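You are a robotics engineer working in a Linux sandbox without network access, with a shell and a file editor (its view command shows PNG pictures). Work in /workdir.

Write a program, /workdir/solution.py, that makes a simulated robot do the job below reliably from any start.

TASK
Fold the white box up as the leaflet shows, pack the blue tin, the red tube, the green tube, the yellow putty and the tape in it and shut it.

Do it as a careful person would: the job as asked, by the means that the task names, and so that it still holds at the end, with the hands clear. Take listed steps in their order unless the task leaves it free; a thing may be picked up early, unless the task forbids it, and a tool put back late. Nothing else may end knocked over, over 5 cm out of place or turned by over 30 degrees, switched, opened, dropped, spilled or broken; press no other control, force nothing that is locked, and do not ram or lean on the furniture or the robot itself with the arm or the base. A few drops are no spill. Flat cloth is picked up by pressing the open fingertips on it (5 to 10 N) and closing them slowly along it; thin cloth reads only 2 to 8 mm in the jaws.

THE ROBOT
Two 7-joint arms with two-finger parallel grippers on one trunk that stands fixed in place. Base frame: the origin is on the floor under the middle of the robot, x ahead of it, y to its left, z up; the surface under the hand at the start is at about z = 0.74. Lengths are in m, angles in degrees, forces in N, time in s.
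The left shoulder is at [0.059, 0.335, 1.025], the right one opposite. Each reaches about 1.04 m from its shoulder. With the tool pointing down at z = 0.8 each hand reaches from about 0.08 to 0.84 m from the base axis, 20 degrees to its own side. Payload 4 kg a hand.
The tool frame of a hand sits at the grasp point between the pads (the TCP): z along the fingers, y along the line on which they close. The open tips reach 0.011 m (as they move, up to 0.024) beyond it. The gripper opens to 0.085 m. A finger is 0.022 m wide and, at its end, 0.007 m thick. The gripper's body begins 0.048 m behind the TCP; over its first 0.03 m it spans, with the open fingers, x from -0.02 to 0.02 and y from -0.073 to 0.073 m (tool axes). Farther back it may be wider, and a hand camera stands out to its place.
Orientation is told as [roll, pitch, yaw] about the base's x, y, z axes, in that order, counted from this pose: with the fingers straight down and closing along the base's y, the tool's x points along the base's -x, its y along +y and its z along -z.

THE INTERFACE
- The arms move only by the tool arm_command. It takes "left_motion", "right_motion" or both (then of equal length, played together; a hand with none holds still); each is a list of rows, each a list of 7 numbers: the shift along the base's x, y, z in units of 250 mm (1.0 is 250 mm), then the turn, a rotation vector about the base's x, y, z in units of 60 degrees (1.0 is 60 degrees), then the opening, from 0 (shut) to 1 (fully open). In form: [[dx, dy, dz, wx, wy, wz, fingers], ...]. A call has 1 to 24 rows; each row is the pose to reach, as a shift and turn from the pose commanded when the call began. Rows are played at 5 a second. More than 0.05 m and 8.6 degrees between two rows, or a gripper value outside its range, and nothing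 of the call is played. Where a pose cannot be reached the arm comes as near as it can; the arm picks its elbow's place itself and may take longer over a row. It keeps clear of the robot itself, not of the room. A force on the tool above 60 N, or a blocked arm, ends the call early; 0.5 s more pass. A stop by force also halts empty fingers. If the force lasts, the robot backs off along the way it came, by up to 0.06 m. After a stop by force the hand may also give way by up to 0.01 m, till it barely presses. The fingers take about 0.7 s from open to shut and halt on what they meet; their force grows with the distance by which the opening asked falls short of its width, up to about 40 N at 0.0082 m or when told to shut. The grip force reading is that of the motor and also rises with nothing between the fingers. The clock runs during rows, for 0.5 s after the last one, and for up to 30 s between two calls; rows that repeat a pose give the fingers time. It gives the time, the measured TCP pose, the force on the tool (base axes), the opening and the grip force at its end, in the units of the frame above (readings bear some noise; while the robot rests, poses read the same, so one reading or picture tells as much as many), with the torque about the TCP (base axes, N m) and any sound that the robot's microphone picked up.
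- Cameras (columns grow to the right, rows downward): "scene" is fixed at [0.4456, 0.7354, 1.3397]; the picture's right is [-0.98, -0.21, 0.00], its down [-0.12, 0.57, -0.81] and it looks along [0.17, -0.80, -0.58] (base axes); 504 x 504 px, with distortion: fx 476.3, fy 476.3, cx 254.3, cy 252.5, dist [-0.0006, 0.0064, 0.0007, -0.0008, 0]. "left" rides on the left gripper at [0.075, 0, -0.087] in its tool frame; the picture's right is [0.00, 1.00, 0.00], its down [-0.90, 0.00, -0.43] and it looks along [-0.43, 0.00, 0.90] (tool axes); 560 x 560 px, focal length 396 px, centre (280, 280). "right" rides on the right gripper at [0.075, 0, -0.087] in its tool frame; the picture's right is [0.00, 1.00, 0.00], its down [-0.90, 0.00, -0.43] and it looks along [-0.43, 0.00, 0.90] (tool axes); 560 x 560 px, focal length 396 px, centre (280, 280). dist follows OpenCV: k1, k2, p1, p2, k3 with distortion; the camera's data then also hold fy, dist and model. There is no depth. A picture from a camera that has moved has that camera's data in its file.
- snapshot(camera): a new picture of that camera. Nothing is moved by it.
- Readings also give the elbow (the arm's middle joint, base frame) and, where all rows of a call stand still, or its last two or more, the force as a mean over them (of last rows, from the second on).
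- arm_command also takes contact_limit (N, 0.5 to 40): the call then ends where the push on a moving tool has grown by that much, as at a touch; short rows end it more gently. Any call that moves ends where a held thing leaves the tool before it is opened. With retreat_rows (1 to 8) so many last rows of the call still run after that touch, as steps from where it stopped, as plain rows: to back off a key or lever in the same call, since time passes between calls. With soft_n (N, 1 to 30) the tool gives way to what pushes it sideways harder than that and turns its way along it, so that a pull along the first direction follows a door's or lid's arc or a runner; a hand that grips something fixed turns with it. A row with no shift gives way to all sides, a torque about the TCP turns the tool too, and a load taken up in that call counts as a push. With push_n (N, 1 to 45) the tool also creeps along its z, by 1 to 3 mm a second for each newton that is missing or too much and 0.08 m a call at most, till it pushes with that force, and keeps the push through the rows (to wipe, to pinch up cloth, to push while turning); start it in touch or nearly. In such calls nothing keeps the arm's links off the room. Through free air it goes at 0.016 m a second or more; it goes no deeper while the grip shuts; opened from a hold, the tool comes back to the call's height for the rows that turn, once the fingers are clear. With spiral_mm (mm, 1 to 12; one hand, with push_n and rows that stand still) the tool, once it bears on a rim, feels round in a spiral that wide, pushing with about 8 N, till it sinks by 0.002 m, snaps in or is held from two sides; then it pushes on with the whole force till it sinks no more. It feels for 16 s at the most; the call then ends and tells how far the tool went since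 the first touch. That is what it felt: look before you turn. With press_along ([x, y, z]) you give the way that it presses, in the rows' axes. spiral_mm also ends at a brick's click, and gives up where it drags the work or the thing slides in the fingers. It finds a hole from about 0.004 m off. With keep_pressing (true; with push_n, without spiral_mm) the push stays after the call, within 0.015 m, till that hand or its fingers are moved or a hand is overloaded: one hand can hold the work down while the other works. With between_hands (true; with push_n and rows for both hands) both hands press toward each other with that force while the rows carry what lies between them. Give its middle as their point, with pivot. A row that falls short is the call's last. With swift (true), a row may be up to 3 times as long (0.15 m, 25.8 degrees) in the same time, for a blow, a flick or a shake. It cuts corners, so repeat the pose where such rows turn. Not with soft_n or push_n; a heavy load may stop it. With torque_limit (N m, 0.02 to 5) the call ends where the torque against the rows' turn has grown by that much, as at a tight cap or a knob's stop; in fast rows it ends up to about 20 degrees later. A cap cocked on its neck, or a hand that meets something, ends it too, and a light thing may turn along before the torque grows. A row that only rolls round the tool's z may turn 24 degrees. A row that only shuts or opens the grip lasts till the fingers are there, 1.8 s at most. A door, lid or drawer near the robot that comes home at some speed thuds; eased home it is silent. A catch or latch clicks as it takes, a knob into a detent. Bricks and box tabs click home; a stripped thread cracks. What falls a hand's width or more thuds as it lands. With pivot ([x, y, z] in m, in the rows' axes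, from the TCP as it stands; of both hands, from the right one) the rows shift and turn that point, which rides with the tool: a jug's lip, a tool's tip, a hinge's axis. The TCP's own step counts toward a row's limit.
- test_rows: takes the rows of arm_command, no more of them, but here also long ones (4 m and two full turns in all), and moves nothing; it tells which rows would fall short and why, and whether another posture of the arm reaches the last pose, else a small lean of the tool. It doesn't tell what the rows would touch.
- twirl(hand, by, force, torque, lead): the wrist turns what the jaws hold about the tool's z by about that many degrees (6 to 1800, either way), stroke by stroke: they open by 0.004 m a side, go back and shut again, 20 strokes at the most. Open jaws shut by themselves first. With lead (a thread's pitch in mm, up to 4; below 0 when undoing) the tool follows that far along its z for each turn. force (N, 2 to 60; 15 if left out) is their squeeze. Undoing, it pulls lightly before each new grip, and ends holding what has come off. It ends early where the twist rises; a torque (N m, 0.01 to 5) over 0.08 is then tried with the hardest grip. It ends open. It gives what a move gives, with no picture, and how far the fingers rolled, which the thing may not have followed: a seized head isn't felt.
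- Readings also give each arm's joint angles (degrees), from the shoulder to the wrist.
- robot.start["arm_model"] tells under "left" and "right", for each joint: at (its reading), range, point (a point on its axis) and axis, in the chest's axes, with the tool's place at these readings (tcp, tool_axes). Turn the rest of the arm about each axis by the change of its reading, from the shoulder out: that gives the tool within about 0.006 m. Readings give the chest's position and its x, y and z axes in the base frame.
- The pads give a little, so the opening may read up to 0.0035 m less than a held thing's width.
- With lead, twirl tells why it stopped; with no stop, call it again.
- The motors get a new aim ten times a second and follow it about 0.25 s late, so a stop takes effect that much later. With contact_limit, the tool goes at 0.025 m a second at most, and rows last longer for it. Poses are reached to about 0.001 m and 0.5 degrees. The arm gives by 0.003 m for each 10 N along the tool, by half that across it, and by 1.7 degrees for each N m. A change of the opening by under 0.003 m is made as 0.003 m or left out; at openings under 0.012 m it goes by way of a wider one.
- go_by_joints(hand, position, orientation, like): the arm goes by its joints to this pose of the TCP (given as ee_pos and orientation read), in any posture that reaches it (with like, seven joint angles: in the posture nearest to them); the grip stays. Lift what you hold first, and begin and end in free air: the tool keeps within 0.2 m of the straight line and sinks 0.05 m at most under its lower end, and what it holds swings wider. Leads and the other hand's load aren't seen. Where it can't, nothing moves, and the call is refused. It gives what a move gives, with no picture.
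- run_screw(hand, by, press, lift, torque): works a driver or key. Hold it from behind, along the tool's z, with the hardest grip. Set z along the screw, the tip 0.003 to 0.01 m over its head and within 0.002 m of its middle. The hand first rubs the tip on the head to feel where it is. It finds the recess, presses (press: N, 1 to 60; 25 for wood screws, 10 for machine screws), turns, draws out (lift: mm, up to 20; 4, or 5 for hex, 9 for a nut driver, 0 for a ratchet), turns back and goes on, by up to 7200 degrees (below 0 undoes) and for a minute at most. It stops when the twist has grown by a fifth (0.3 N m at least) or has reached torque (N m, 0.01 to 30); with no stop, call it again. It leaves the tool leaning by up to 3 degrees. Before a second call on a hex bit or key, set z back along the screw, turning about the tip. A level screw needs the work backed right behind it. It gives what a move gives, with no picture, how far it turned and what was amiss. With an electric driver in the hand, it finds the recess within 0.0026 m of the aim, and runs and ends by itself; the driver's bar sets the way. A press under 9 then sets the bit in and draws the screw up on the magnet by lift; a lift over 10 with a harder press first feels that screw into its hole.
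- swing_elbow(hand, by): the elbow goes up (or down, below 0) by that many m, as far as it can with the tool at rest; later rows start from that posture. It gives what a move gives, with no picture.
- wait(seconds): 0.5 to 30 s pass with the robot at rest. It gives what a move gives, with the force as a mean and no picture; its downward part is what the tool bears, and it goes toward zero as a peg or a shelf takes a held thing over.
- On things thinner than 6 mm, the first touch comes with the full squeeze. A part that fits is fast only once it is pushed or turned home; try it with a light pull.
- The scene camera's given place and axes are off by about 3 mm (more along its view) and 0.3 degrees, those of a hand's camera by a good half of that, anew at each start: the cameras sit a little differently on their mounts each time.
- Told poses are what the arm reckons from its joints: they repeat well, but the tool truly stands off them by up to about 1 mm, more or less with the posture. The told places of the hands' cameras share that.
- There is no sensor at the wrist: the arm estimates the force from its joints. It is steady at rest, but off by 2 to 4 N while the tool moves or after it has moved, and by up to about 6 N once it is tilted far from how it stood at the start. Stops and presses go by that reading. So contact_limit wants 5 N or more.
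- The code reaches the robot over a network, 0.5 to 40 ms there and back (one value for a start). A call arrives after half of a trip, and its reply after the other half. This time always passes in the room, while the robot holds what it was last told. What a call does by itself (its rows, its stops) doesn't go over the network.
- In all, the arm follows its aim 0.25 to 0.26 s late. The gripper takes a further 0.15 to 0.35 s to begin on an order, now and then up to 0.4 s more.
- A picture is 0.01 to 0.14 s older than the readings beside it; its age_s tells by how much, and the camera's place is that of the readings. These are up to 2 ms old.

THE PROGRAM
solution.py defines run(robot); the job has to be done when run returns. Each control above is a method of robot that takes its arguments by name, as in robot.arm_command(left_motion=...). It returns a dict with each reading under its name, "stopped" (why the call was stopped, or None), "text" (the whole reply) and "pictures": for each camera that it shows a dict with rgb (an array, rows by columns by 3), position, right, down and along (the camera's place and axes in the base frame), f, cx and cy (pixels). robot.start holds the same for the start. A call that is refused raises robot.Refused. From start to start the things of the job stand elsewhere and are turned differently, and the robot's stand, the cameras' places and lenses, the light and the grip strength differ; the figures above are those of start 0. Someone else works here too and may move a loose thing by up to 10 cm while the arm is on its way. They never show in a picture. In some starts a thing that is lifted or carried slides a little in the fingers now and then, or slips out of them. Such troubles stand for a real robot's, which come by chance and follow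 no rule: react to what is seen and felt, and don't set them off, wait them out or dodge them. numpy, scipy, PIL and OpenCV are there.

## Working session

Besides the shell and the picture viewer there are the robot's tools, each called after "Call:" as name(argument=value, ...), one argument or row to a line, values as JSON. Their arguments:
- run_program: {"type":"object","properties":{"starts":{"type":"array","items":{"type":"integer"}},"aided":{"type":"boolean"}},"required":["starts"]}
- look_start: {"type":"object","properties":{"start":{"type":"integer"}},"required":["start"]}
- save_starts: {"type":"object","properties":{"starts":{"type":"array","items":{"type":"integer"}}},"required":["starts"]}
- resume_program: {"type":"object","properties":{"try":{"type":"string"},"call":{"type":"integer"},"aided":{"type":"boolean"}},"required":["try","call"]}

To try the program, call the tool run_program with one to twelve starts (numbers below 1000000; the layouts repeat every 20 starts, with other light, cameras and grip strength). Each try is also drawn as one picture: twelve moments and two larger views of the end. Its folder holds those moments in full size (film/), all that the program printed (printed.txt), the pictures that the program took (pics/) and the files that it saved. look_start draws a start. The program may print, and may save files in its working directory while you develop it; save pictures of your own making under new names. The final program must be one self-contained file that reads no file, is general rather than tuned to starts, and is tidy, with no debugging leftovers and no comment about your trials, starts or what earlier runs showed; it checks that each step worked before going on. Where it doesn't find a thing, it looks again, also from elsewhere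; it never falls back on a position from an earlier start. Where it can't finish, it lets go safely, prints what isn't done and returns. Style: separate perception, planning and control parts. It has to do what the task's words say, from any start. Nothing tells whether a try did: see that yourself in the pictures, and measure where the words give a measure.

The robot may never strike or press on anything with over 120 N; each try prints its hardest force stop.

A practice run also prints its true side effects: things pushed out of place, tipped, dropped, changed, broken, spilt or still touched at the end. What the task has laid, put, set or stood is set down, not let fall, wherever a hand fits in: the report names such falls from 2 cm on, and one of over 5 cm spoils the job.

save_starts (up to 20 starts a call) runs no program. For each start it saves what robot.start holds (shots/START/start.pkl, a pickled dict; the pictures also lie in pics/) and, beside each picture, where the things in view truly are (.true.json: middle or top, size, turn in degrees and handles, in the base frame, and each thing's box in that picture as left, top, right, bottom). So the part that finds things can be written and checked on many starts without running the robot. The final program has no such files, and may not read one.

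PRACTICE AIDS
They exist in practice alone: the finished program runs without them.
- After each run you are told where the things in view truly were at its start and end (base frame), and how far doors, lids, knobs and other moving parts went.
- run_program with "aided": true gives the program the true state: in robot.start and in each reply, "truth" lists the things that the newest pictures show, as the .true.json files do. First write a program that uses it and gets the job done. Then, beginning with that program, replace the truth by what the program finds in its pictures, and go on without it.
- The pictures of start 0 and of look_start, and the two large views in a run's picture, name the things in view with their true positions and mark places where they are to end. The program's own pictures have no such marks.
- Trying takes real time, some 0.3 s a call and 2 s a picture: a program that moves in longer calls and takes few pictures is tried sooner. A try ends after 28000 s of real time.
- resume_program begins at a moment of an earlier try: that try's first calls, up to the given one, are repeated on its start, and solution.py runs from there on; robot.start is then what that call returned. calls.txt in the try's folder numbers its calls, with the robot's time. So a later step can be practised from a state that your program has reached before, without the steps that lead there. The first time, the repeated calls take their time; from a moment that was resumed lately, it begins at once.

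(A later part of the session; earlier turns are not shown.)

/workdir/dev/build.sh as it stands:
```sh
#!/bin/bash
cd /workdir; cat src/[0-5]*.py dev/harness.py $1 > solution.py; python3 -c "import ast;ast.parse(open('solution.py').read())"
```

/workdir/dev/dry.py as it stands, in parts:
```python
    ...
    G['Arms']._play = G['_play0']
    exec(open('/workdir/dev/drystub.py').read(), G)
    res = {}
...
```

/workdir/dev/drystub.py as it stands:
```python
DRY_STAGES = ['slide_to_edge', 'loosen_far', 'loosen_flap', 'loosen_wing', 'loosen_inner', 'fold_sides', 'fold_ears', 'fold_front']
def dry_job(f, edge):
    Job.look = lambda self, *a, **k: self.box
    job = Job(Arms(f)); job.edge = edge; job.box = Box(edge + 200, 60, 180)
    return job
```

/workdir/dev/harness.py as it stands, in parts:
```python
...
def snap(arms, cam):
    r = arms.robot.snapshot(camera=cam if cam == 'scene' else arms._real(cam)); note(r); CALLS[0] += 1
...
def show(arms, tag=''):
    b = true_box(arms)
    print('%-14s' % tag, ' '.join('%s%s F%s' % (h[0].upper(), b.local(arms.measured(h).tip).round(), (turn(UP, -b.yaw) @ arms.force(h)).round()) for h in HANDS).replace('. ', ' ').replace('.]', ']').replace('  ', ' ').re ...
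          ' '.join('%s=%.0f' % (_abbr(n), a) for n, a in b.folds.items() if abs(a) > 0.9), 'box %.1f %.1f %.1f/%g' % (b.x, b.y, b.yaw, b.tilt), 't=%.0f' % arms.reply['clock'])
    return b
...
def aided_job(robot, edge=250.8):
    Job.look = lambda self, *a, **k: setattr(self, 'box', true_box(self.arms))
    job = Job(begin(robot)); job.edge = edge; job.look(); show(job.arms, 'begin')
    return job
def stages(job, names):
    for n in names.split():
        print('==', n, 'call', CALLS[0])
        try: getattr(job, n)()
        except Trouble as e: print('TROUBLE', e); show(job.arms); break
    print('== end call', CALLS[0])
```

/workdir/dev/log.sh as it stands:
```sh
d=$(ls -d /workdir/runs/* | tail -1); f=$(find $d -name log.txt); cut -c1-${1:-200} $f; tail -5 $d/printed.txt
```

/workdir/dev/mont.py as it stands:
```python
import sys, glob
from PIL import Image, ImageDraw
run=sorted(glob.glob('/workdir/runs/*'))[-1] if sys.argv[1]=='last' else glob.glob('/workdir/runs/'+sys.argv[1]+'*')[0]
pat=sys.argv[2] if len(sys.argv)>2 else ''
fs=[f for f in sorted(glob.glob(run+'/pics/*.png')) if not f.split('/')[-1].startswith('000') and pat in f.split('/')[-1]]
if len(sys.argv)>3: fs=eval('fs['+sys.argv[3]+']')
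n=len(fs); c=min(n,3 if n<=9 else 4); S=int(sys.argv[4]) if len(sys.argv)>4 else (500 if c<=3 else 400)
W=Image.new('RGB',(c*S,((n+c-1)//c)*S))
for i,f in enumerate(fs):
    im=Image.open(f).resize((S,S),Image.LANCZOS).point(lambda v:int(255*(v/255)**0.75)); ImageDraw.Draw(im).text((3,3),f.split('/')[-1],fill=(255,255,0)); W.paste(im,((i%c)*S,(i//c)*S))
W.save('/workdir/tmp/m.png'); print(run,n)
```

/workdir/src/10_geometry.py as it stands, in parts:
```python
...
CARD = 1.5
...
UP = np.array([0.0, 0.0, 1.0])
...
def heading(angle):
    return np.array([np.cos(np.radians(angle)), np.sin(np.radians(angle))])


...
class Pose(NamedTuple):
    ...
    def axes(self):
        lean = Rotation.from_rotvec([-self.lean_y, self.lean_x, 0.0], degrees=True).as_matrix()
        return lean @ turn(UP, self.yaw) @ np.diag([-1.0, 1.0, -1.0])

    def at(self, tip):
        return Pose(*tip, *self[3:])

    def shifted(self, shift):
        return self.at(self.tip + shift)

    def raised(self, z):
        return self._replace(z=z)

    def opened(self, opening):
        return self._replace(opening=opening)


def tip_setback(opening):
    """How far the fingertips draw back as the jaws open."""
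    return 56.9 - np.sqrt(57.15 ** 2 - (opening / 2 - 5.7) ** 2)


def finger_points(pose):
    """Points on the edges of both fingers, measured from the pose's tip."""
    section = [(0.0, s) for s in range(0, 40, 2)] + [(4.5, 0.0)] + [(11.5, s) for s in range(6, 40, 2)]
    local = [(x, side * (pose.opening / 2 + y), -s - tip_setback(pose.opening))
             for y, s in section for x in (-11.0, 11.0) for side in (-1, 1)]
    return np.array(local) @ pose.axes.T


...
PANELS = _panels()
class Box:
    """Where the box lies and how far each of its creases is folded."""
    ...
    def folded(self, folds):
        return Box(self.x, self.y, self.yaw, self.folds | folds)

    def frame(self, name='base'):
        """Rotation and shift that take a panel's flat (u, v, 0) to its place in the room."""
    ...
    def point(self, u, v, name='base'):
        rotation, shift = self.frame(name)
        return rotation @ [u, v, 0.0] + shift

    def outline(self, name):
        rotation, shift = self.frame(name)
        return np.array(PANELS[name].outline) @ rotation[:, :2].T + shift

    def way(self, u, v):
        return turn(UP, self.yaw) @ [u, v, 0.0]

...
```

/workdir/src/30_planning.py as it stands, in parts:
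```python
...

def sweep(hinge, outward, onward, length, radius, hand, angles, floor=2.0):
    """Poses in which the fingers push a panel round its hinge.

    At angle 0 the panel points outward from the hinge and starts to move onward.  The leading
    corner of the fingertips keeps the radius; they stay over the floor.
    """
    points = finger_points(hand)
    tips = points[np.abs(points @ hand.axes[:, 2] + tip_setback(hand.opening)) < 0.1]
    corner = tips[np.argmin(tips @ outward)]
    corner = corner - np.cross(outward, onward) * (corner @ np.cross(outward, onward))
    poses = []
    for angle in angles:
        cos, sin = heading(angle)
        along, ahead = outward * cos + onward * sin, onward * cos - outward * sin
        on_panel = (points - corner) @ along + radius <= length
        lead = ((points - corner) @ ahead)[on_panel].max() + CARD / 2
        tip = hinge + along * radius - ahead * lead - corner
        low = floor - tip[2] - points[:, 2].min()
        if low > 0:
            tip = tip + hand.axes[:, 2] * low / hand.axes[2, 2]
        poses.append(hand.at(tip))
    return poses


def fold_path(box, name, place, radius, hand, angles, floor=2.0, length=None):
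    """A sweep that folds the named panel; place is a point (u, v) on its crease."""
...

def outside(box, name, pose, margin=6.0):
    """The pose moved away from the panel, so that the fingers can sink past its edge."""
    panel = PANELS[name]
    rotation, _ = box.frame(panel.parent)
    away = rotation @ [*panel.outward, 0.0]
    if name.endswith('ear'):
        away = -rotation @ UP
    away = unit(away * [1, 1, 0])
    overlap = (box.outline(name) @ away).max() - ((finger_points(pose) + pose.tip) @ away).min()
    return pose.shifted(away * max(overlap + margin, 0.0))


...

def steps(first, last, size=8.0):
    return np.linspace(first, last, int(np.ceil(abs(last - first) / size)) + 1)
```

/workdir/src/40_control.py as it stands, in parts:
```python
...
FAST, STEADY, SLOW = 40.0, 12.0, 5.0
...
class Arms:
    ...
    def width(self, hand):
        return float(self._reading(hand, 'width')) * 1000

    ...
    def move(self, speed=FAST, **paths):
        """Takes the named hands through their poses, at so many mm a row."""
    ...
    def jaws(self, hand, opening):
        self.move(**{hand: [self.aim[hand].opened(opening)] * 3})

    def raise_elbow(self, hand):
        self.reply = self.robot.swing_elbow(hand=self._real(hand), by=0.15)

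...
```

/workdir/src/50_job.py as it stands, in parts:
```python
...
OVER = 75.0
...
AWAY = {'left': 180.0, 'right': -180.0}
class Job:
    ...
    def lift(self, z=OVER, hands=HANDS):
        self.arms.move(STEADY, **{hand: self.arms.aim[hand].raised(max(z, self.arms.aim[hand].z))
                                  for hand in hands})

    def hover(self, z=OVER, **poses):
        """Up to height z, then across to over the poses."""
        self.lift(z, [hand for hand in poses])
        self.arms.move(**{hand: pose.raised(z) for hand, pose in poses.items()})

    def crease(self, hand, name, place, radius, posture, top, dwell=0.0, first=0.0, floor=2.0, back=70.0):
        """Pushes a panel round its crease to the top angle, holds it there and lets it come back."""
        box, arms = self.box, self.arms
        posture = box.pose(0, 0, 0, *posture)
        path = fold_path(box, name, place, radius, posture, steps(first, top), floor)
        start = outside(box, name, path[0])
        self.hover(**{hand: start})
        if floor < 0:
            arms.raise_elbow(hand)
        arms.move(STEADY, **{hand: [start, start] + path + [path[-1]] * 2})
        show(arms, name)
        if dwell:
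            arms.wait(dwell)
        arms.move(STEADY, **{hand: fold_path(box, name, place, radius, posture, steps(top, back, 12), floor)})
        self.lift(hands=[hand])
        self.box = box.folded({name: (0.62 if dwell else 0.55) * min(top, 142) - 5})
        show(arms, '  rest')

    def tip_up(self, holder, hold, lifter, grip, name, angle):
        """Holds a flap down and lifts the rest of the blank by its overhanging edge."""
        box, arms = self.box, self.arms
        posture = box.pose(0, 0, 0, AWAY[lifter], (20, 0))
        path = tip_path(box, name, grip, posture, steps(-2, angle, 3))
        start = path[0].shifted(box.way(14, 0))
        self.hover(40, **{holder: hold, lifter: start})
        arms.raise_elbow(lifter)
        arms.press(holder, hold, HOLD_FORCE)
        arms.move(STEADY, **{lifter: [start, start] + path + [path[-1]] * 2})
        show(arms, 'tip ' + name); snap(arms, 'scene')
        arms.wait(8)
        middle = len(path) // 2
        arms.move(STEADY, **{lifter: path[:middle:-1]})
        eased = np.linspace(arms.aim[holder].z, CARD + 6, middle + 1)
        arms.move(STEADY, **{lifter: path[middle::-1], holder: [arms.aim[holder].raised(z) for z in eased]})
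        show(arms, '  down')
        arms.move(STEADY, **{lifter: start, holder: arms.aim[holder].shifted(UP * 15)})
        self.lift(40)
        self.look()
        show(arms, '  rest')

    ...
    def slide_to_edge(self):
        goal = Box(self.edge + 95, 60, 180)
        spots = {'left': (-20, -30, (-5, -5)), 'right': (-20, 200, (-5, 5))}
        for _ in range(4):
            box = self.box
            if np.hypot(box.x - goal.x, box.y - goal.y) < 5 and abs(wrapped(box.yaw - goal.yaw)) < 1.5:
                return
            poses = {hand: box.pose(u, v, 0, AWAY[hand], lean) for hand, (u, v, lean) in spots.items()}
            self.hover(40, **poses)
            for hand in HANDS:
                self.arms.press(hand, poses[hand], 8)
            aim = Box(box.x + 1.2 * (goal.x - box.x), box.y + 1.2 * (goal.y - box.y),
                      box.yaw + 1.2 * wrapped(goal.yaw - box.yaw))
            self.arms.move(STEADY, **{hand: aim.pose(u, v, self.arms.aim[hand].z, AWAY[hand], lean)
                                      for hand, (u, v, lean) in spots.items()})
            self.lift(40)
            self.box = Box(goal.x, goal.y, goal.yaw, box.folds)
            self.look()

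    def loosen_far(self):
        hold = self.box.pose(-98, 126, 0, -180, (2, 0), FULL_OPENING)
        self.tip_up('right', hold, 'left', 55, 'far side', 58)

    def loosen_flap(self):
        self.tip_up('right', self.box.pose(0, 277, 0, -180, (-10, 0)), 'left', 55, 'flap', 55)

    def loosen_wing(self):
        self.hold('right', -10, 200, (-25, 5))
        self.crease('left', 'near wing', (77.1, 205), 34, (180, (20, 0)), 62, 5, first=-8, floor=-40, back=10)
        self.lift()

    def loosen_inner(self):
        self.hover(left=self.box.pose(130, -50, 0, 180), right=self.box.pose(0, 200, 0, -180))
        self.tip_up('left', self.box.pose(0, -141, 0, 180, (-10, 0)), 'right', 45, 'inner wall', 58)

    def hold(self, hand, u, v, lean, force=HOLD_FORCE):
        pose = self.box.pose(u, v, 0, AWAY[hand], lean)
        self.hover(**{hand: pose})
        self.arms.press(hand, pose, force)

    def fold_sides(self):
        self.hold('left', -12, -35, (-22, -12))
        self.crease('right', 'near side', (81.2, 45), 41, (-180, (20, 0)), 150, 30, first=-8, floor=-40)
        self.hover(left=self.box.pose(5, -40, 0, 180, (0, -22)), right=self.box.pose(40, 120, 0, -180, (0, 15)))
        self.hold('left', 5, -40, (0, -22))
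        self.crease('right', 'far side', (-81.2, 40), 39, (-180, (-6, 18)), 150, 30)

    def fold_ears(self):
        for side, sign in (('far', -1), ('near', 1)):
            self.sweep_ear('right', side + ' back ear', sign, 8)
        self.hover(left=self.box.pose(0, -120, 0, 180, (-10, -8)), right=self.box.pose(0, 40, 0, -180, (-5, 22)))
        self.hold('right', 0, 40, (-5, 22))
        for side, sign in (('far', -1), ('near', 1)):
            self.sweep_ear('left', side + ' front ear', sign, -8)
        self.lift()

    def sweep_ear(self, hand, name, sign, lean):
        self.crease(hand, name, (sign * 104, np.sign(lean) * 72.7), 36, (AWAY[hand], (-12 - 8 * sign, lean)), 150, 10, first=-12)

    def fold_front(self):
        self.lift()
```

```bash
cd /workdir && python3 - <<'E'
s=open('src/30_planning.py').read()
s=s.replace("    corner = tips[np.argmin(tips @ outward)]\n","    corner = tips[np.argmin(tips @ outward)] if onward[2] > 0.5 else tips.mean(axis=0)\n")
s=s.replace('''def steps(first''','''def straddle(box, z, lean, opening, yaw):
    """Jaws astride the front wall, the tip of the outer one against it at height z."""
    pose = box.pose(0, -77.5, z, yaw, (-4, lean), opening)
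    inward = pose.axes[:, 1] * np.sign(pose.axes[:, 1] @ box.way(0, 1))
    return pose.shifted(inward * opening / 2 + pose.axes[:, 2] * tip_setback(opening))


def steps(first''')
open('src/30_planning.py','w').write(s)
s=open('src/50_job.py').read()
s=s.replace("goal = Box(self.edge + 95, 60, 180)","goal = Box(self.edge + 92, 15, 180)")
s=s.replace("CARD + 6, middle","CARD + 4, middle")
s=s.replace("(81.2, 45), 41, (-180, (20, 0)), 150","(81.2, 10), 41, (-180, (20, 0)), 147").replace("(-6, 18)), 150","(-6, 18)), 147").replace("self.hold('left', -12, -35, (-22, -12))","self.hold('left', -12, -50, (-22, -12))")
s=s.replace("'left', 55, 'far side'","'left', 45, 'far side'").replace("'left', 55, 'flap'","'left', 45, 'flap'").replace("'right', 45, 'inner wall'","'right', 30, 'inner wall'")
s=s.replace("(sign * 104, np.sign(lean) * 72.7), 36, (AWAY[hand], (-12 - 8 * sign, lean)), 150, 10, first=-12)","(sign * 96, np.sign(lean) * 72.7), 40, (AWAY[hand], (-2, lean)), 145, 8, first=-12)")
s=s.replace("back ear', sign, 8)","back ear', sign, 5)").replace("front ear', sign, -8)","front ear', sign, -3)")
s=s.replace('''            self.sweep_ear('left', side + ' front ear', sign, -3)
        self.lift()
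''','''            self.sweep_ear('left', side + ' front ear', sign, -3)
''').replace("self.hold('right', 0, 40, (-5, 22))","self.hold('right', 0, 25, (-5, 30))").replace("right=self.box.pose(0, 40, 0, -180, (-5, 22))","right=self.box.pose(0, 25, 0, -180, (-5, 30))")
old=s[s.index("    def fold_front"):]
s=s.replace(old,'''    def fold_front(self):
        box, arms = self.box, self.arms
        narrow = box.pose(0, 0, 0, 90, (-10, -12))
        path = fold_path(box, 'front wall', (0, -75.7), 94, narrow, steps(0, 55, 5), length=102)
        start = path[0].shifted(box.way(0, -12))
        self.hover(left=start)
        arms.move(STEADY, left=[start, start] + path)
        show(arms, 'front 1')
        wide = box.pose(0, 0, 0, 180, (-4, -22), 44)
        path = fold_path(box, 'front wall', (0, -75.7), 80, wide, steps(20, 97, 6), length=102)
        arms.move(STEADY, left=[start.raised(30), path[0].shifted(box.way(0, -15))])
        show(arms, 'front 2')
        arms.move(STEADY, left=path)
        show(arms, 'front 3'); snap(arms, 'scene')
        for z, lean, opening in ((42, -22, 44), (25, -10, 40), (12, 0, 34), (12, 0, 20), (12, 0, 10)):
            arms.move(SLOW, left=[straddle(box, z, lean, opening, 180)] * 2)
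            show(arms, 'front 4'); snap(arms, 'scene')
        arms.move(SLOW, left=[straddle(box, 12, 0, 8, 180).opened(0)] * 4)
        show(arms, 'pinch %.1f' % arms.width('left'))
        arms.jaws('left', 25)
        show(arms, 'open')
        self.lift()
        show(arms, 'rest')
''')
open('src/50_job.py','w').write(s)
s=open('dev/drystub.py').read()
s=s.replace("'loosen_far', 'loosen_flap', 'loosen_wing'","'loosen_wing', 'loosen_far', 'loosen_flap'")
open('dev/drystub.py','w').write(s)
s=open('src/50_job.py').read()
s=s.replace("        self.hover(left=self.box.pose(130, -50, 0, 180), right=self.box.pose(0, 200, 0, -180))\n","        self.hover(left=self.box.pose(40, -100, 0, 180), right=self.box.pose(0, 200, 0, -180))\n")
s=s.replace("back=10)\n        self.lift()\n","back=10)\n        self.hover(left=self.box.pose(130, 45, 0, 180, (15, 0)), right=self.arms.aim['right'])\n        self.look()\n")
open('src/50_job.py','w').write(s)
E
python3 dev/dry.py 238,425
cat > dev/e2.py <<'E'
def run(robot):
    job = aided_job(robot)
    stages(job, 'slide_to_edge loosen_wing loosen_far loosen_flap loosen_inner fold_sides look fold_ears look fold_front')
    snap(job.arms, 'scene')
E
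dev/build.sh dev/e2.py
```

```text
edge 238.0 time 359 calls 139
edge 425.0 time 359 calls 139
slide_to_edge    err 0/0 mast 257/285 arms 188/188 hands 106/106 j4 131/96 j6 80/80 j7 156/156 xmax 295/295 low 65/65 sing 18/42
loosen_wing      err 0/0 mast 1/106 arms 35/13 hands 54/54 j4 129/107 j6 60/85 j7 110/88 xmax 221/221 low 18/18 sing 29/34
loosen_far       err 0/0 mast 52/187 arms 41/26 hands 39/39 j4 124/114 j6 60/85 j7 134/105 xmax 255/255 low 25/25 sing 17/15
loosen_flap      err 0/0 mast 52/187 arms 104/86 hands 118/118 j4 128/114 j6 57/56 j7 135/105 xmax 234/234 low 25/25 sing 17/15
loosen_inner     err 0/0 mast 38/157 arms 120/117 hands 91/91 j4 137/122 j6 46/61 j7 148/113 xmax 179/179 low 27/27 sing 10/8
fold_sides       err 0/0 mast 28/177 arms 158/150 hands 35/35 j4 136/120 j6 53/79 j7 135/103 xmax 317/317 low 18/18 sing 0/9
fold_ears        err 0/0 mast 264/293 arms 144/144 hands 18/18 j4 141/114 j6 44/66 j7 80/51 xmax 264/264 low 34/34 sing 0/25
fold_front       err 0/0 mast 285/292 arms 154/154 hands 14/14 j4 135/100 j6 43/64 j7 52/57 xmax 176/176 low 34/34 sing 0/30
```

```bash
cd /workdir && python3 - <<'E'
s=open('src/50_job.py').read()
s=s.replace('''    def crease(self''','''    def lean_over_edge(self, hand, pose, z):
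        """Leans a hand toward the robot in stages, with the elbow kept up and so away from the trunk."""
        for share in (0.3, 0.7, 1.0):
            self.hover(z, **{hand: pose._replace(lean_x=pose.lean_x * share)})
            self.arms.raise_elbow(hand)

    def crease(self''')
s=s.replace('''        self.hover(**{hand: start})
        if floor < 0:
            arms.raise_elbow(hand)
''','''        if floor < 0:
            self.lean_over_edge(hand, start, OVER)
        else:
            self.hover(**{hand: start})
''').replace('''        self.hover(40, **{holder: hold, lifter: start})
        arms.raise_elbow(lifter)
''','''        self.hover(45, **{holder: hold})
        self.lean_over_edge(lifter, start, 45)
''').replace("self.hold('right', -10, 200, (-25, 5))","self.hold('right', -10, 225, (-25, 12))").replace("(77.1, 205), 34","(77.1, 198), 34")
s=s.replace("self.hold('right', 0, 25, (-5, 30))","self.hold('right', 0, 30, (-5, 33))").replace("0, 25, 0, -180, (-5, 30)","0, 30, 0, -180, (-5, 33)")
open('src/50_job.py','w').write(s)
E
python3 dev/dry.py 238,425; dev/build.sh dev/e2.py
```

```text
edge 238.0 time 399 calls 175
edge 425.0 time 399 calls 175
slide_to_edge    err 0/0 mast 257/285 arms 188/188 hands 106/106 j4 131/96 j6 80/80 j7 156/156 xmax 295/295 low 65/65 sing 18/42
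loosen_wing      err 0/0 mast 72/172 arms 51/47 hands 53/53 j4 129/107 j6 59/83 j7 110/88 xmax 221/221 low 18/18 sing 29/34
loosen_far       err 0/0 mast 51/185 arms 41/26 hands 39/39 j4 124/114 j6 59/83 j7 134/104 xmax 255/255 low 25/25 sing 17/15
loosen_flap      err 0/0 mast 51/186 arms 103/85 hands 118/118 j4 128/114 j6 57/57 j7 134/104 xmax 232/232 low 25/25 sing 17/15
loosen_inner     err 0/0 mast 34/183 arms 120/116 hands 91/91 j4 133/122 j6 46/61 j7 146/113 xmax 179/179 low 27/27 sing 9/7
fold_sides       err 0/0 mast 28/176 arms 158/150 hands 35/35 j4 136/120 j6 53/79 j7 135/103 xmax 317/317 low 18/18 sing 0/8
fold_ears        err 0/0 mast 264/293 arms 144/144 hands 19/19 j4 141/114 j6 44/66 j7 80/51 xmax 264/264 low 31/31 sing 0/25
fold_front       err 0/0 mast 284/292 arms 172/172 hands 25/25 j4 135/100 j6 43/64 j7 52/58 xmax 178/178 low 31/31 sing 1/29
```

Call:
run_program(
  starts=[9],
  aided=true,
)

```text
start 9: the program ran to its end; ended at 410 s after 188 calls; force stops 0; side effects: none; picture: runs/022_start9/film.png
truly, at the start (base frame, m): white box middle [0.435, 0.039, 0.741], turned -179.0 degrees; blue tin middle [0.528, 0.34, 0.749], turned 142.0 degrees; white box inside top [0.435, 0.037, 0.742], turned -179.0 degrees; red tube middle [0.368, 0.287, 0.748], turned 13.0 degrees; green tube middle [0.438, -0.324, 0.748], turned 13.0 degrees; yellow putty middle [0.602, -0.139, 0.748], turned 39.0 degrees; tape middle [0.603, -0.275, 0.749], turned 103.0 degrees; white box left lid wing middle [0.535, -0.158, 0.741], turned to 0.0 degrees (shut 90.0, open 0.0); white box lid middle [0.439, -0.157, 0.741], turned to 0.0 degrees (shut 90.0, open 0.0); white box lid flap middle [0.441, -0.248, 0.741], turned to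 0.0 degrees (shut 90.0, open 0.0); white box left back ear middle [0.542, -0.059, 0.741], turned to 0.0 degrees (shut 90.0, open 0.0); white box inner wall middle [0.432, 0.192, 0.741], turned to -0.0 degrees (shut 90.0, open 0.0); white box back wall middle [0.437, -0.061, 0.741], turned to -0.0 degrees (shut 90.0, open 0.0); white box left front ear middle [0.539, 0.142, 0.741], turned to -0.0 degrees (shut 90.0, open 0.0); white box wall top middle [0.433, 0.166, 0.741], turned to -0.0 degrees (shut 90.0, open 0.0); white box front wall middle [0.433, 0.139, 0.741], turned to -0.0 degrees (shut 90.0, open 0.0)
truly, at the end (base frame, m): white box middle [0.364, 0.016, 0.741], turned 179.0 degrees; blue tin middle [0.528, 0.34, 0.749], turned 142.0 degrees; white box inside top [0.364, 0.014, 0.742], turned 179.0 degrees; red tube middle [0.368, 0.287, 0.748], turned 13.0 degrees; yellow putty middle [0.602, -0.139, 0.748], turned 39.0 degrees; tape middle [0.603, -0.275, 0.749], turned 103.0 degrees; white box left front ear middle [0.421, 0.091, 0.769], turned to 82.8 degrees (shut 90.0, open 0.0); white box right front ear middle [0.309, 0.092, 0.769], turned to 84.1 degrees (shut 90.0, open 0.0); white box left back ear middle [0.421, -0.062, 0.769], turned to 82.5 degrees (shut 90.0, open 0.0); white box right back ear middle [0.304, -0.059, 0.769], turned to 84.1 degrees (shut 90.0, open 0.0); white box front wall middle [0.366, 0.116, 0.743], turned to 4.1 degrees (shut 90.0, open 0.0); white box wall top middle [0.366, 0.143, 0.745], turned to 0.2 degrees (shut 90.0, open 0.0); white box back wall middle [0.362, -0.084, 0.741], turned to 0.0 degrees (shut 90.0, open 0.0); white box inner wall middle [0.367, 0.168, 0.754], turned to 18.6 degrees (shut 90.0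, open 0.0); white box left side middle [0.448, 0.014, 0.765], turned to 82.3 degrees (shut 90.0, open 0.0); white box right side middle [0.279, 0.017, 0.765], turned to 81.5 degrees (shut 90.0, open 0.0)
truly, parts that move: white box left lid wing turns from 90 (shut) to 0 (open) degrees: 0 at the start, 0 to 52.2 on the way, 22.2 at the end; white box lid turns from 90 (shut) to 0 (open) degrees: 0 at the start, -0.6 to 2.5 on the way, -0 at the end; white box lid flap turns from 90 (shut) to 0 (open) degrees: 0 at the start, 0 to 54.4 on the way, 16.2 at the end; white box left back ear turns from 90 (shut) to 0 (open) degrees: 0 at the start, -18 to 140 on the way, 82.5 at the end; white box inner wall turns from 90 (shut) to 0 (open) degrees: -0 at the start, -0 to 38.5 on the way, 18.6 at the end; white box back wall turns from 90 (shut) to 0 (open) degrees: -0 at the start, -2 to 1.2 on the way, 0 at the end; white box left front ear turns from 90 (shut) to 0 (open) degrees: -0 at the start, -18.1 to 140.4 on the way, 82.8 at the end; white box wall top turns from 90 (shut) to 0 (open) degrees: -0 at the start, -4.1 to 14.2 on the way, 0.2 at the end
```

```bash
cd /workdir && dev/log.sh 220 | sed 's/ F\[[^]]*\]//; s/FLAP=[0-9]* //' ; python3 dev/mont.py last scene "-6:" 450
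```

```text
begin          L[ -68 -172 288] R[-70 229 260] F[0 0 0]  box 435.4 38.6 181.0/0 t=0
== slide_to_edge call 0
== loosen_wing call 17
near wing      L[105 197 26] R[-10 225 6] F[ 1 -1 21] NW=62 box 345.0 14.5 179.9/0 t=47
  rest         L[124 197 75] R[-10 225 6] F[ 1 -1 21] NW=34 box 345.0 14.5 180.0/0 t=56
== loosen_far call 33
tip far side   L[ 74 47 157] R[-63 127 -11] F[ 1 3 20] LID=1 NS=8 NW=34 FS=55 FW=52 box 385.0 16.0 179.0/55 t=80
  down         L[141 46 -30] R[-90 127 5] F[-0 1 -2] NS=1 NW=34 FS=24 FW=22 box 353.4 15.6 179.9/0 t=94
  rest         L[155 46 40] R[-90 126 40] F[-2 0 -2] NS=1 NW=34 FS=24 FW=22 box 353.4 15.6 179.9/0 t=96
== loosen_flap call 50
tip flap       L[135 28 160] R[ -1 164 3] F[ 2 1 24] BACK=-1 LID=2 NS=4 NW=34 FS=24 FW=22 box 354.0 -97.0 179.0/56 t=116
  down         L[136 48 -30] R[ -1 277 6] F[-1 1 -0] NS=1 NW=34 FS=24 FW=22 box 356.5 16.3 179.1/0 t=130
  rest         L[150 48 40] R[ -0 278 39] F[-2 0 -2] NS=1 NW=34 FS=24 FW=22 box 356.5 16.3 179.1/0 t=132
== loosen_inner call 67
tip inner wall L[ 6 -88 4] R[139 11 114] F[ 2 3 -2] FRONT=4 TOP=14 INNER=38 BACK=-2 NS=6 NFE=8 NW=34 FS=24 FFE=7 FW=22 box 362.0 69.0 178.0/56 t=157
  down         L[ 6 -140 5] R[137 33 -27] F[-0 1 -1] FRONT=-3 TOP=-4 INNER=10 NS=1 NFE=1 NW=34 FS=24 FFE=1 FW=22 box 361.0 16.9 178.2/0 t=171
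  rest         L[ 6 -140 40] R[152 33 40] F[-1 1 -2] FRONT=-1 TOP=-1 INNER=15 NS=1 NFE=1 NW=34 FS=24 FFE=1 FW=22 box 361.0 16.8 178.3/0 t=173
== fold_sides call 86
near side      L[-12 -50 6] R[59 10 23] F[5 1 5] TOP=-1 INNER=15 NS=142 NFE=-12 NBE=-11 NW=34 FS=24 FFE=1 FW=22 box 361.7 16.3 178.4/0 t=196
  rest         L[-12 -50 6] R[109 9 75] F[ 0 0 -3] TOP=-1 INNER=15 NS=85 NW=34 FS=24 FFE=1 FW=22 box 362.6 16.0 178.3/0 t=230
far side       L[ 6 -41 3] R[-60 39 26] F[-4 1 5] TOP=-1 INNER=15 NS=85 NW=34 FS=142 FFE=-12 FBE=-12 FW=22 box 363.3 15.7 178.7/0 t=248
  rest         L[ 6 -41 3] R[-106 39 76] F[ 0 -0 -3] TOP=-1 INNER=15 NS=85 NW=34 FS=86 FFE=-7 FBE=-7 FW=22 box 363.2 15.5 178.7/0 t=282
== look call 112
== fold_ears call 112
far back ear   L[ 6 -41 3] R[-46 50 19] F[-0 1 -1] TOP=-1 INNER=15 NS=85 NW=34 FS=81 FFE=-7 FBE=139 FW=22 box 363.3 15.4 178.8/0 t=293
  rest         L[ 6 -41 3] R[-49 101 75] F[ 0 1 -1] TOP=-1 INNER=15 NS=85 NW=34 FS=80 FFE=-7 FBE=83 FW=22 box 363.4 15.4 178.7/0 t=305
near back ear  L[ 6 -41 3] R[47 49 19] F[-1 2 -2] TOP=-1 INNER=15 NS=84 NBE=143 NW=34 FS=80 FFE=-7 FBE=83 FW=22 box 363.4 15.4 178.7/0 t=314
  rest         L[ 6 -41 3] R[ 51 101 75] F[-0 0 -1] TOP=-1 INNER=15 NS=81 NBE=84 NW=34 FS=80 FFE=-7 FBE=83 FW=22 box 363.5 15.3 178.6/0 t=327
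far front ear  L[-46 -49 18] R[-1 30 3] F[ 4 5 25] TOP=-1 INNER=15 NS=81 NBE=84 NW=34 FS=84 FFE=140 FBE=82 FW=22 box 363.5 15.8 178.7/0 t=345
  rest         L[ -49 -100 75] R[-1 30 3] F[ 4 5 25] TOP=-1 INNER=15 NS=81 NBE=84 NW=34 FS=82 FFE=83 FBE=82 FW=22 box 363.7 15.9 178.6/0 t=357
near front ear L[ 48 -48 18] R[-0 30 3] F[ 4 4 24] TOP=-1 INNER=15 NS=84 NFE=142 NBE=84 NW=34 FS=82 FFE=83 FBE=82 FW=22 box 364.0 16.0 178.6/0 t=366
  rest         L[ 52 -100 75] R[-1 30 3] F[ 4 3 24] TOP=-1 INNER=15 NS=82 NFE=84 NBE=84 NW=34 FS=82 FFE=83 FBE=82 FW=22 box 364.0 16.2 178.6/0 t=379
== look call 143
== fold_front call 143
front 1        L[ 0 -143 74] R[-1 30 3] F[ 4 3 24] FRONT=4 INNER=18 NS=82 NFE=84 NBE=84 NW=34 FS=82 FFE=83 FBE=82 FW=22 box 364.1 16.3 178.6/0 t=387
front 2        L[ -2 -212 10] R[-1 30 3] F[ 3 3 24] FRONT=4 INNER=18 NS=82 NFE=84 NBE=84 NW=34 FS=82 FFE=83 FBE=82 FW=22 box 364.1 16.3 178.6/0 t=392
front 3        L[ 0 -93 69] R[-1 30 3] F[ 3 3 24] FRONT=4 INNER=19 NS=82 NFE=84 NBE=84 NW=34 FS=82 FFE=83 FBE=82 FW=22 box 364.1 16.3 178.6/0 t=396
front 4        L[ -0 -56 47] R[-1 30 3] F[ 3 3 24] FRONT=4 INNER=19 NS=82 NFE=84 NBE=84 NW=34 FS=82 FFE=83 FBE=82 FW=22 box 364.1 16.3 178.6/0 t=399
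front 4        L[ 0 -58 27] R[-1 30 3] F[ 3 3 24] FRONT=4 INNER=19 NS=82 NFE=84 NBE=84 NW=34 FS=82 FFE=83 FBE=82 FW=22 box 364.1 16.3 178.6/0 t=401
front 4        L[ -0 -60 11] R[-1 30 3] F[ 3 3 24] FRONT=4 INNER=19 NS=82 NFE=84 NBE=84 NW=34 FS=82 FFE=83 FBE=82 FW=22 box 364.1 16.3 178.6/0 t=402
front 4        L[ 0 -67 12] R[-1 30 3] F[ 3 3 24] FRONT=4 INNER=19 NS=82 NFE=84 NBE=84 NW=34 FS=82 FFE=83 FBE=82 FW=22 box 364.1 16.3 178.6/0 t=403
front 4        L[ 0 -72 12] R[-1 30 3] F[ 3 3 24] FRONT=4 INNER=19 NS=82 NFE=84 NBE=84 NW=34 FS=82 FFE=83 FBE=82 FW=22 box 364.1 16.3 178.6/0 t=404
pinch 0.0      L[ -0 -73 12] R[-1 30 3] F[ 3 3 24] FRONT=4 INNER=19 NS=82 NFE=84 NBE=84 NW=34 FS=82 FFE=83 FBE=82 FW=22 box 364.2 16.3 178.6/0 t=406
open           L[ -0 -73 12] R[-1 30 3] F[ 3 3 24] FRONT=4 INNER=19 NS=82 NFE=84 NBE=84 NW=34 FS=82 FFE=83 FBE=82 FW=22 box 364.2 16.4 178.6/0 t=408
rest           L[ -0 -73 75] R[-0 31 75] F[ 1 1 -3] FRONT=4 INNER=19 NS=82 NFE=84 NBE=84 NW=34 FS=82 FFE=83 FBE=82 FW=22 box 363.7 15.8 178.7/0 t=410
== end call 162
/workdir/runs/022_start9 6
```

```bash
cd /workdir && python3 - <<'E'
s=open('src/30_planning.py').read()
old=s[s.index("def sweep("):s.index("def outside(")]
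new='''def fold_path(box, name, place, hand, depth, first, last, floor=1.5, end=None, scoop=False):
    """Poses in which the fingers push a panel round its crease, from one angle to another.

    place is a point (u, v) on the crease, and end the outermost panel that goes along.  The
    fingers' leading corner runs depth inside the free edge; while that edge is low they
    rise from the floor with it.  With scoop, the pad of the outer finger does the pushing.
    """
    panel = PANELS[name]
    rotation, _ = box.frame(panel.parent)
    hinge, outward, onward = box.point(*place, panel.parent), rotation @ [*panel.outward, 0.0], rotation @ UP
    plane = np.array([outward, onward])
    edge = max((box.outline(end or name) - hinge) @ plane.T, key=np.linalg.norm)
    length = np.linalg.norm(edge)
    points = finger_points(hand)
    if scoop:
        points = points[points @ hand.axes[:, 1] * (hand.axes[:, 1] @ outward) > 0]
    tips = points[points @ hand.axes[:, 2] > -tip_setback(hand.opening) - 0.1]
    lying = onward[2] > 0.5
    corner = (tips[np.argmin(tips @ outward)] if lying else tips.mean(axis=0)) @ plane.T @ plane
    poses = []
    for angle in steps(first, last, 350 / length):
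        cos, sin = heading(angle)
        along, ahead = outward * cos + onward * sin, onward * cos - outward * sin
        on_panel = (points - corner) @ along <= depth - 2
        lead = ((points - corner) @ ahead)[on_panel].max() + CARD / 2
        tip = hinge + along * (length - depth) - ahead * lead - corner
        risen = 0.7 * max(length * sin - edge[1], 0.0) if lying and floor > 0 and angle < 60 else 0.0
        low = floor + min(risen, length * sin - depth) * (risen > 0) - tip[2] - points[:, 2].min()
        poses.append(hand.at(tip + hand.axes[:, 2] * max(low, 0.0) / hand.axes[2, 2]))
    return poses


'''
s=s.replace(old,new).replace("min(risen, length * sin - depth) * (risen > 0)","risen")
open('src/30_planning.py','w').write(s)
s=open('src/50_job.py').read()
s=s.replace("place, radius, posture, top,","place, depth, posture, top,").replace("fold_path(box, name, place, radius, posture, steps(first, top), floor)","fold_path(box, name, place, posture, depth, first, top, floor)").replace("fold_path(box, name, place, radius, posture, steps(top, back, 12), floor)","fold_path(box, name, place, posture, depth, top, back, floor)").replace("floor=2.0, back","floor=1.5, back")
s=s.replace("(77.1, 198), 34,","(77.1, 198), 9,").replace("(81.2, 10), 41,","(81.2, 10), 10,").replace("(-81.2, 40), 39,","(-81.2, 40), 10,").replace("* 72.7), 40, (AWAY","* 72.7), 16, (AWAY")
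old=s[s.index("        narrow = box.pose"):s.index("        show(arms, 'front 2')")]
s=s.replace(old,'''        scoop = box.pose(0, 0, 0, 180, (0, -33), 44)
        path = fold_path(box, 'front wall', (0, -75.7), scoop, 12, 0, 65, end='inner wall', scoop=True)
        start = path[0].shifted(box.way(0, -12))
        self.hover(left=start)
        arms.move(STEADY, left=[start, start] + path[:5])
        show(arms, 'front 0')
        arms.move(STEADY, left=path[5:])
        show(arms, 'front 1')
        wide = box.pose(0, 0, 0, 180, (-4, -22), 44)
        back = path[len(path) // 3]
        box = box.folded({'front wall': 30})
        path = fold_path(box, 'front wall', (0, -75.7), wide, 22, 25, 97, end='inner wall')
        arms.move(STEADY, left=[back, back.shifted(box.way(0, -50)), path[0].shifted(box.way(0, -15))])
''')
open('src/50_job.py','w').write(s)
E
python3 dev/dry.py 238,425 | tail -3
cat > dev/e2.py <<'E'
def run(robot):
    job = aided_job(robot)
    job.hold('right', 0, 30, (-5, 33))
    stages(job, 'look fold_front')
    snap(job.arms, 'scene')
E
dev/build.sh dev/e2.py; grep -n "379\.\|378\." runs/022_start9/calls.txt
```

```text
fold_sides       err 0/0 mast 28/176 arms 160/152 hands 35/35 j4 136/120 j6 53/79 j7 135/103 xmax 318/318 low 18/18 sing 0/8
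fold_ears        err 0/0 mast 264/293 arms 145/145 hands 20/20 j4 142/114 j6 44/66 j7 80/51 xmax 264/264 low 31/31 sing 0/25
fold_front       err 0/0 mast 286/291 arms 172/172 hands 25/25 j4 139/104 j6 40/58 j7 51/38 xmax 178/178 low 31/31 sing 1/29
168:168 378.8 s arm_command
169:169 379.6 s arm_command
```

```bash
cd /workdir && ls && ls runs | tail -5 && wc -l src/*.py dev/*.py
```

```text
dev
pics
runs
shots
solution.py
src
start0
tmp
018_start9
019_start9
020_start9
021_start9
022_start9
    9 src/00_head.py
  152 src/10_geometry.py
   74 src/30_planning.py
  123 src/40_control.py
  163 src/50_job.py
   66 dev/dry.py
    5 dev/drystub.py
   16 dev/e1.py
    5 dev/e2.py
   85 dev/harness.py
   44 dev/kin.py
   90 dev/lib.py
   11 dev/mont.py
   55 dev/stages.py
  898 total
```

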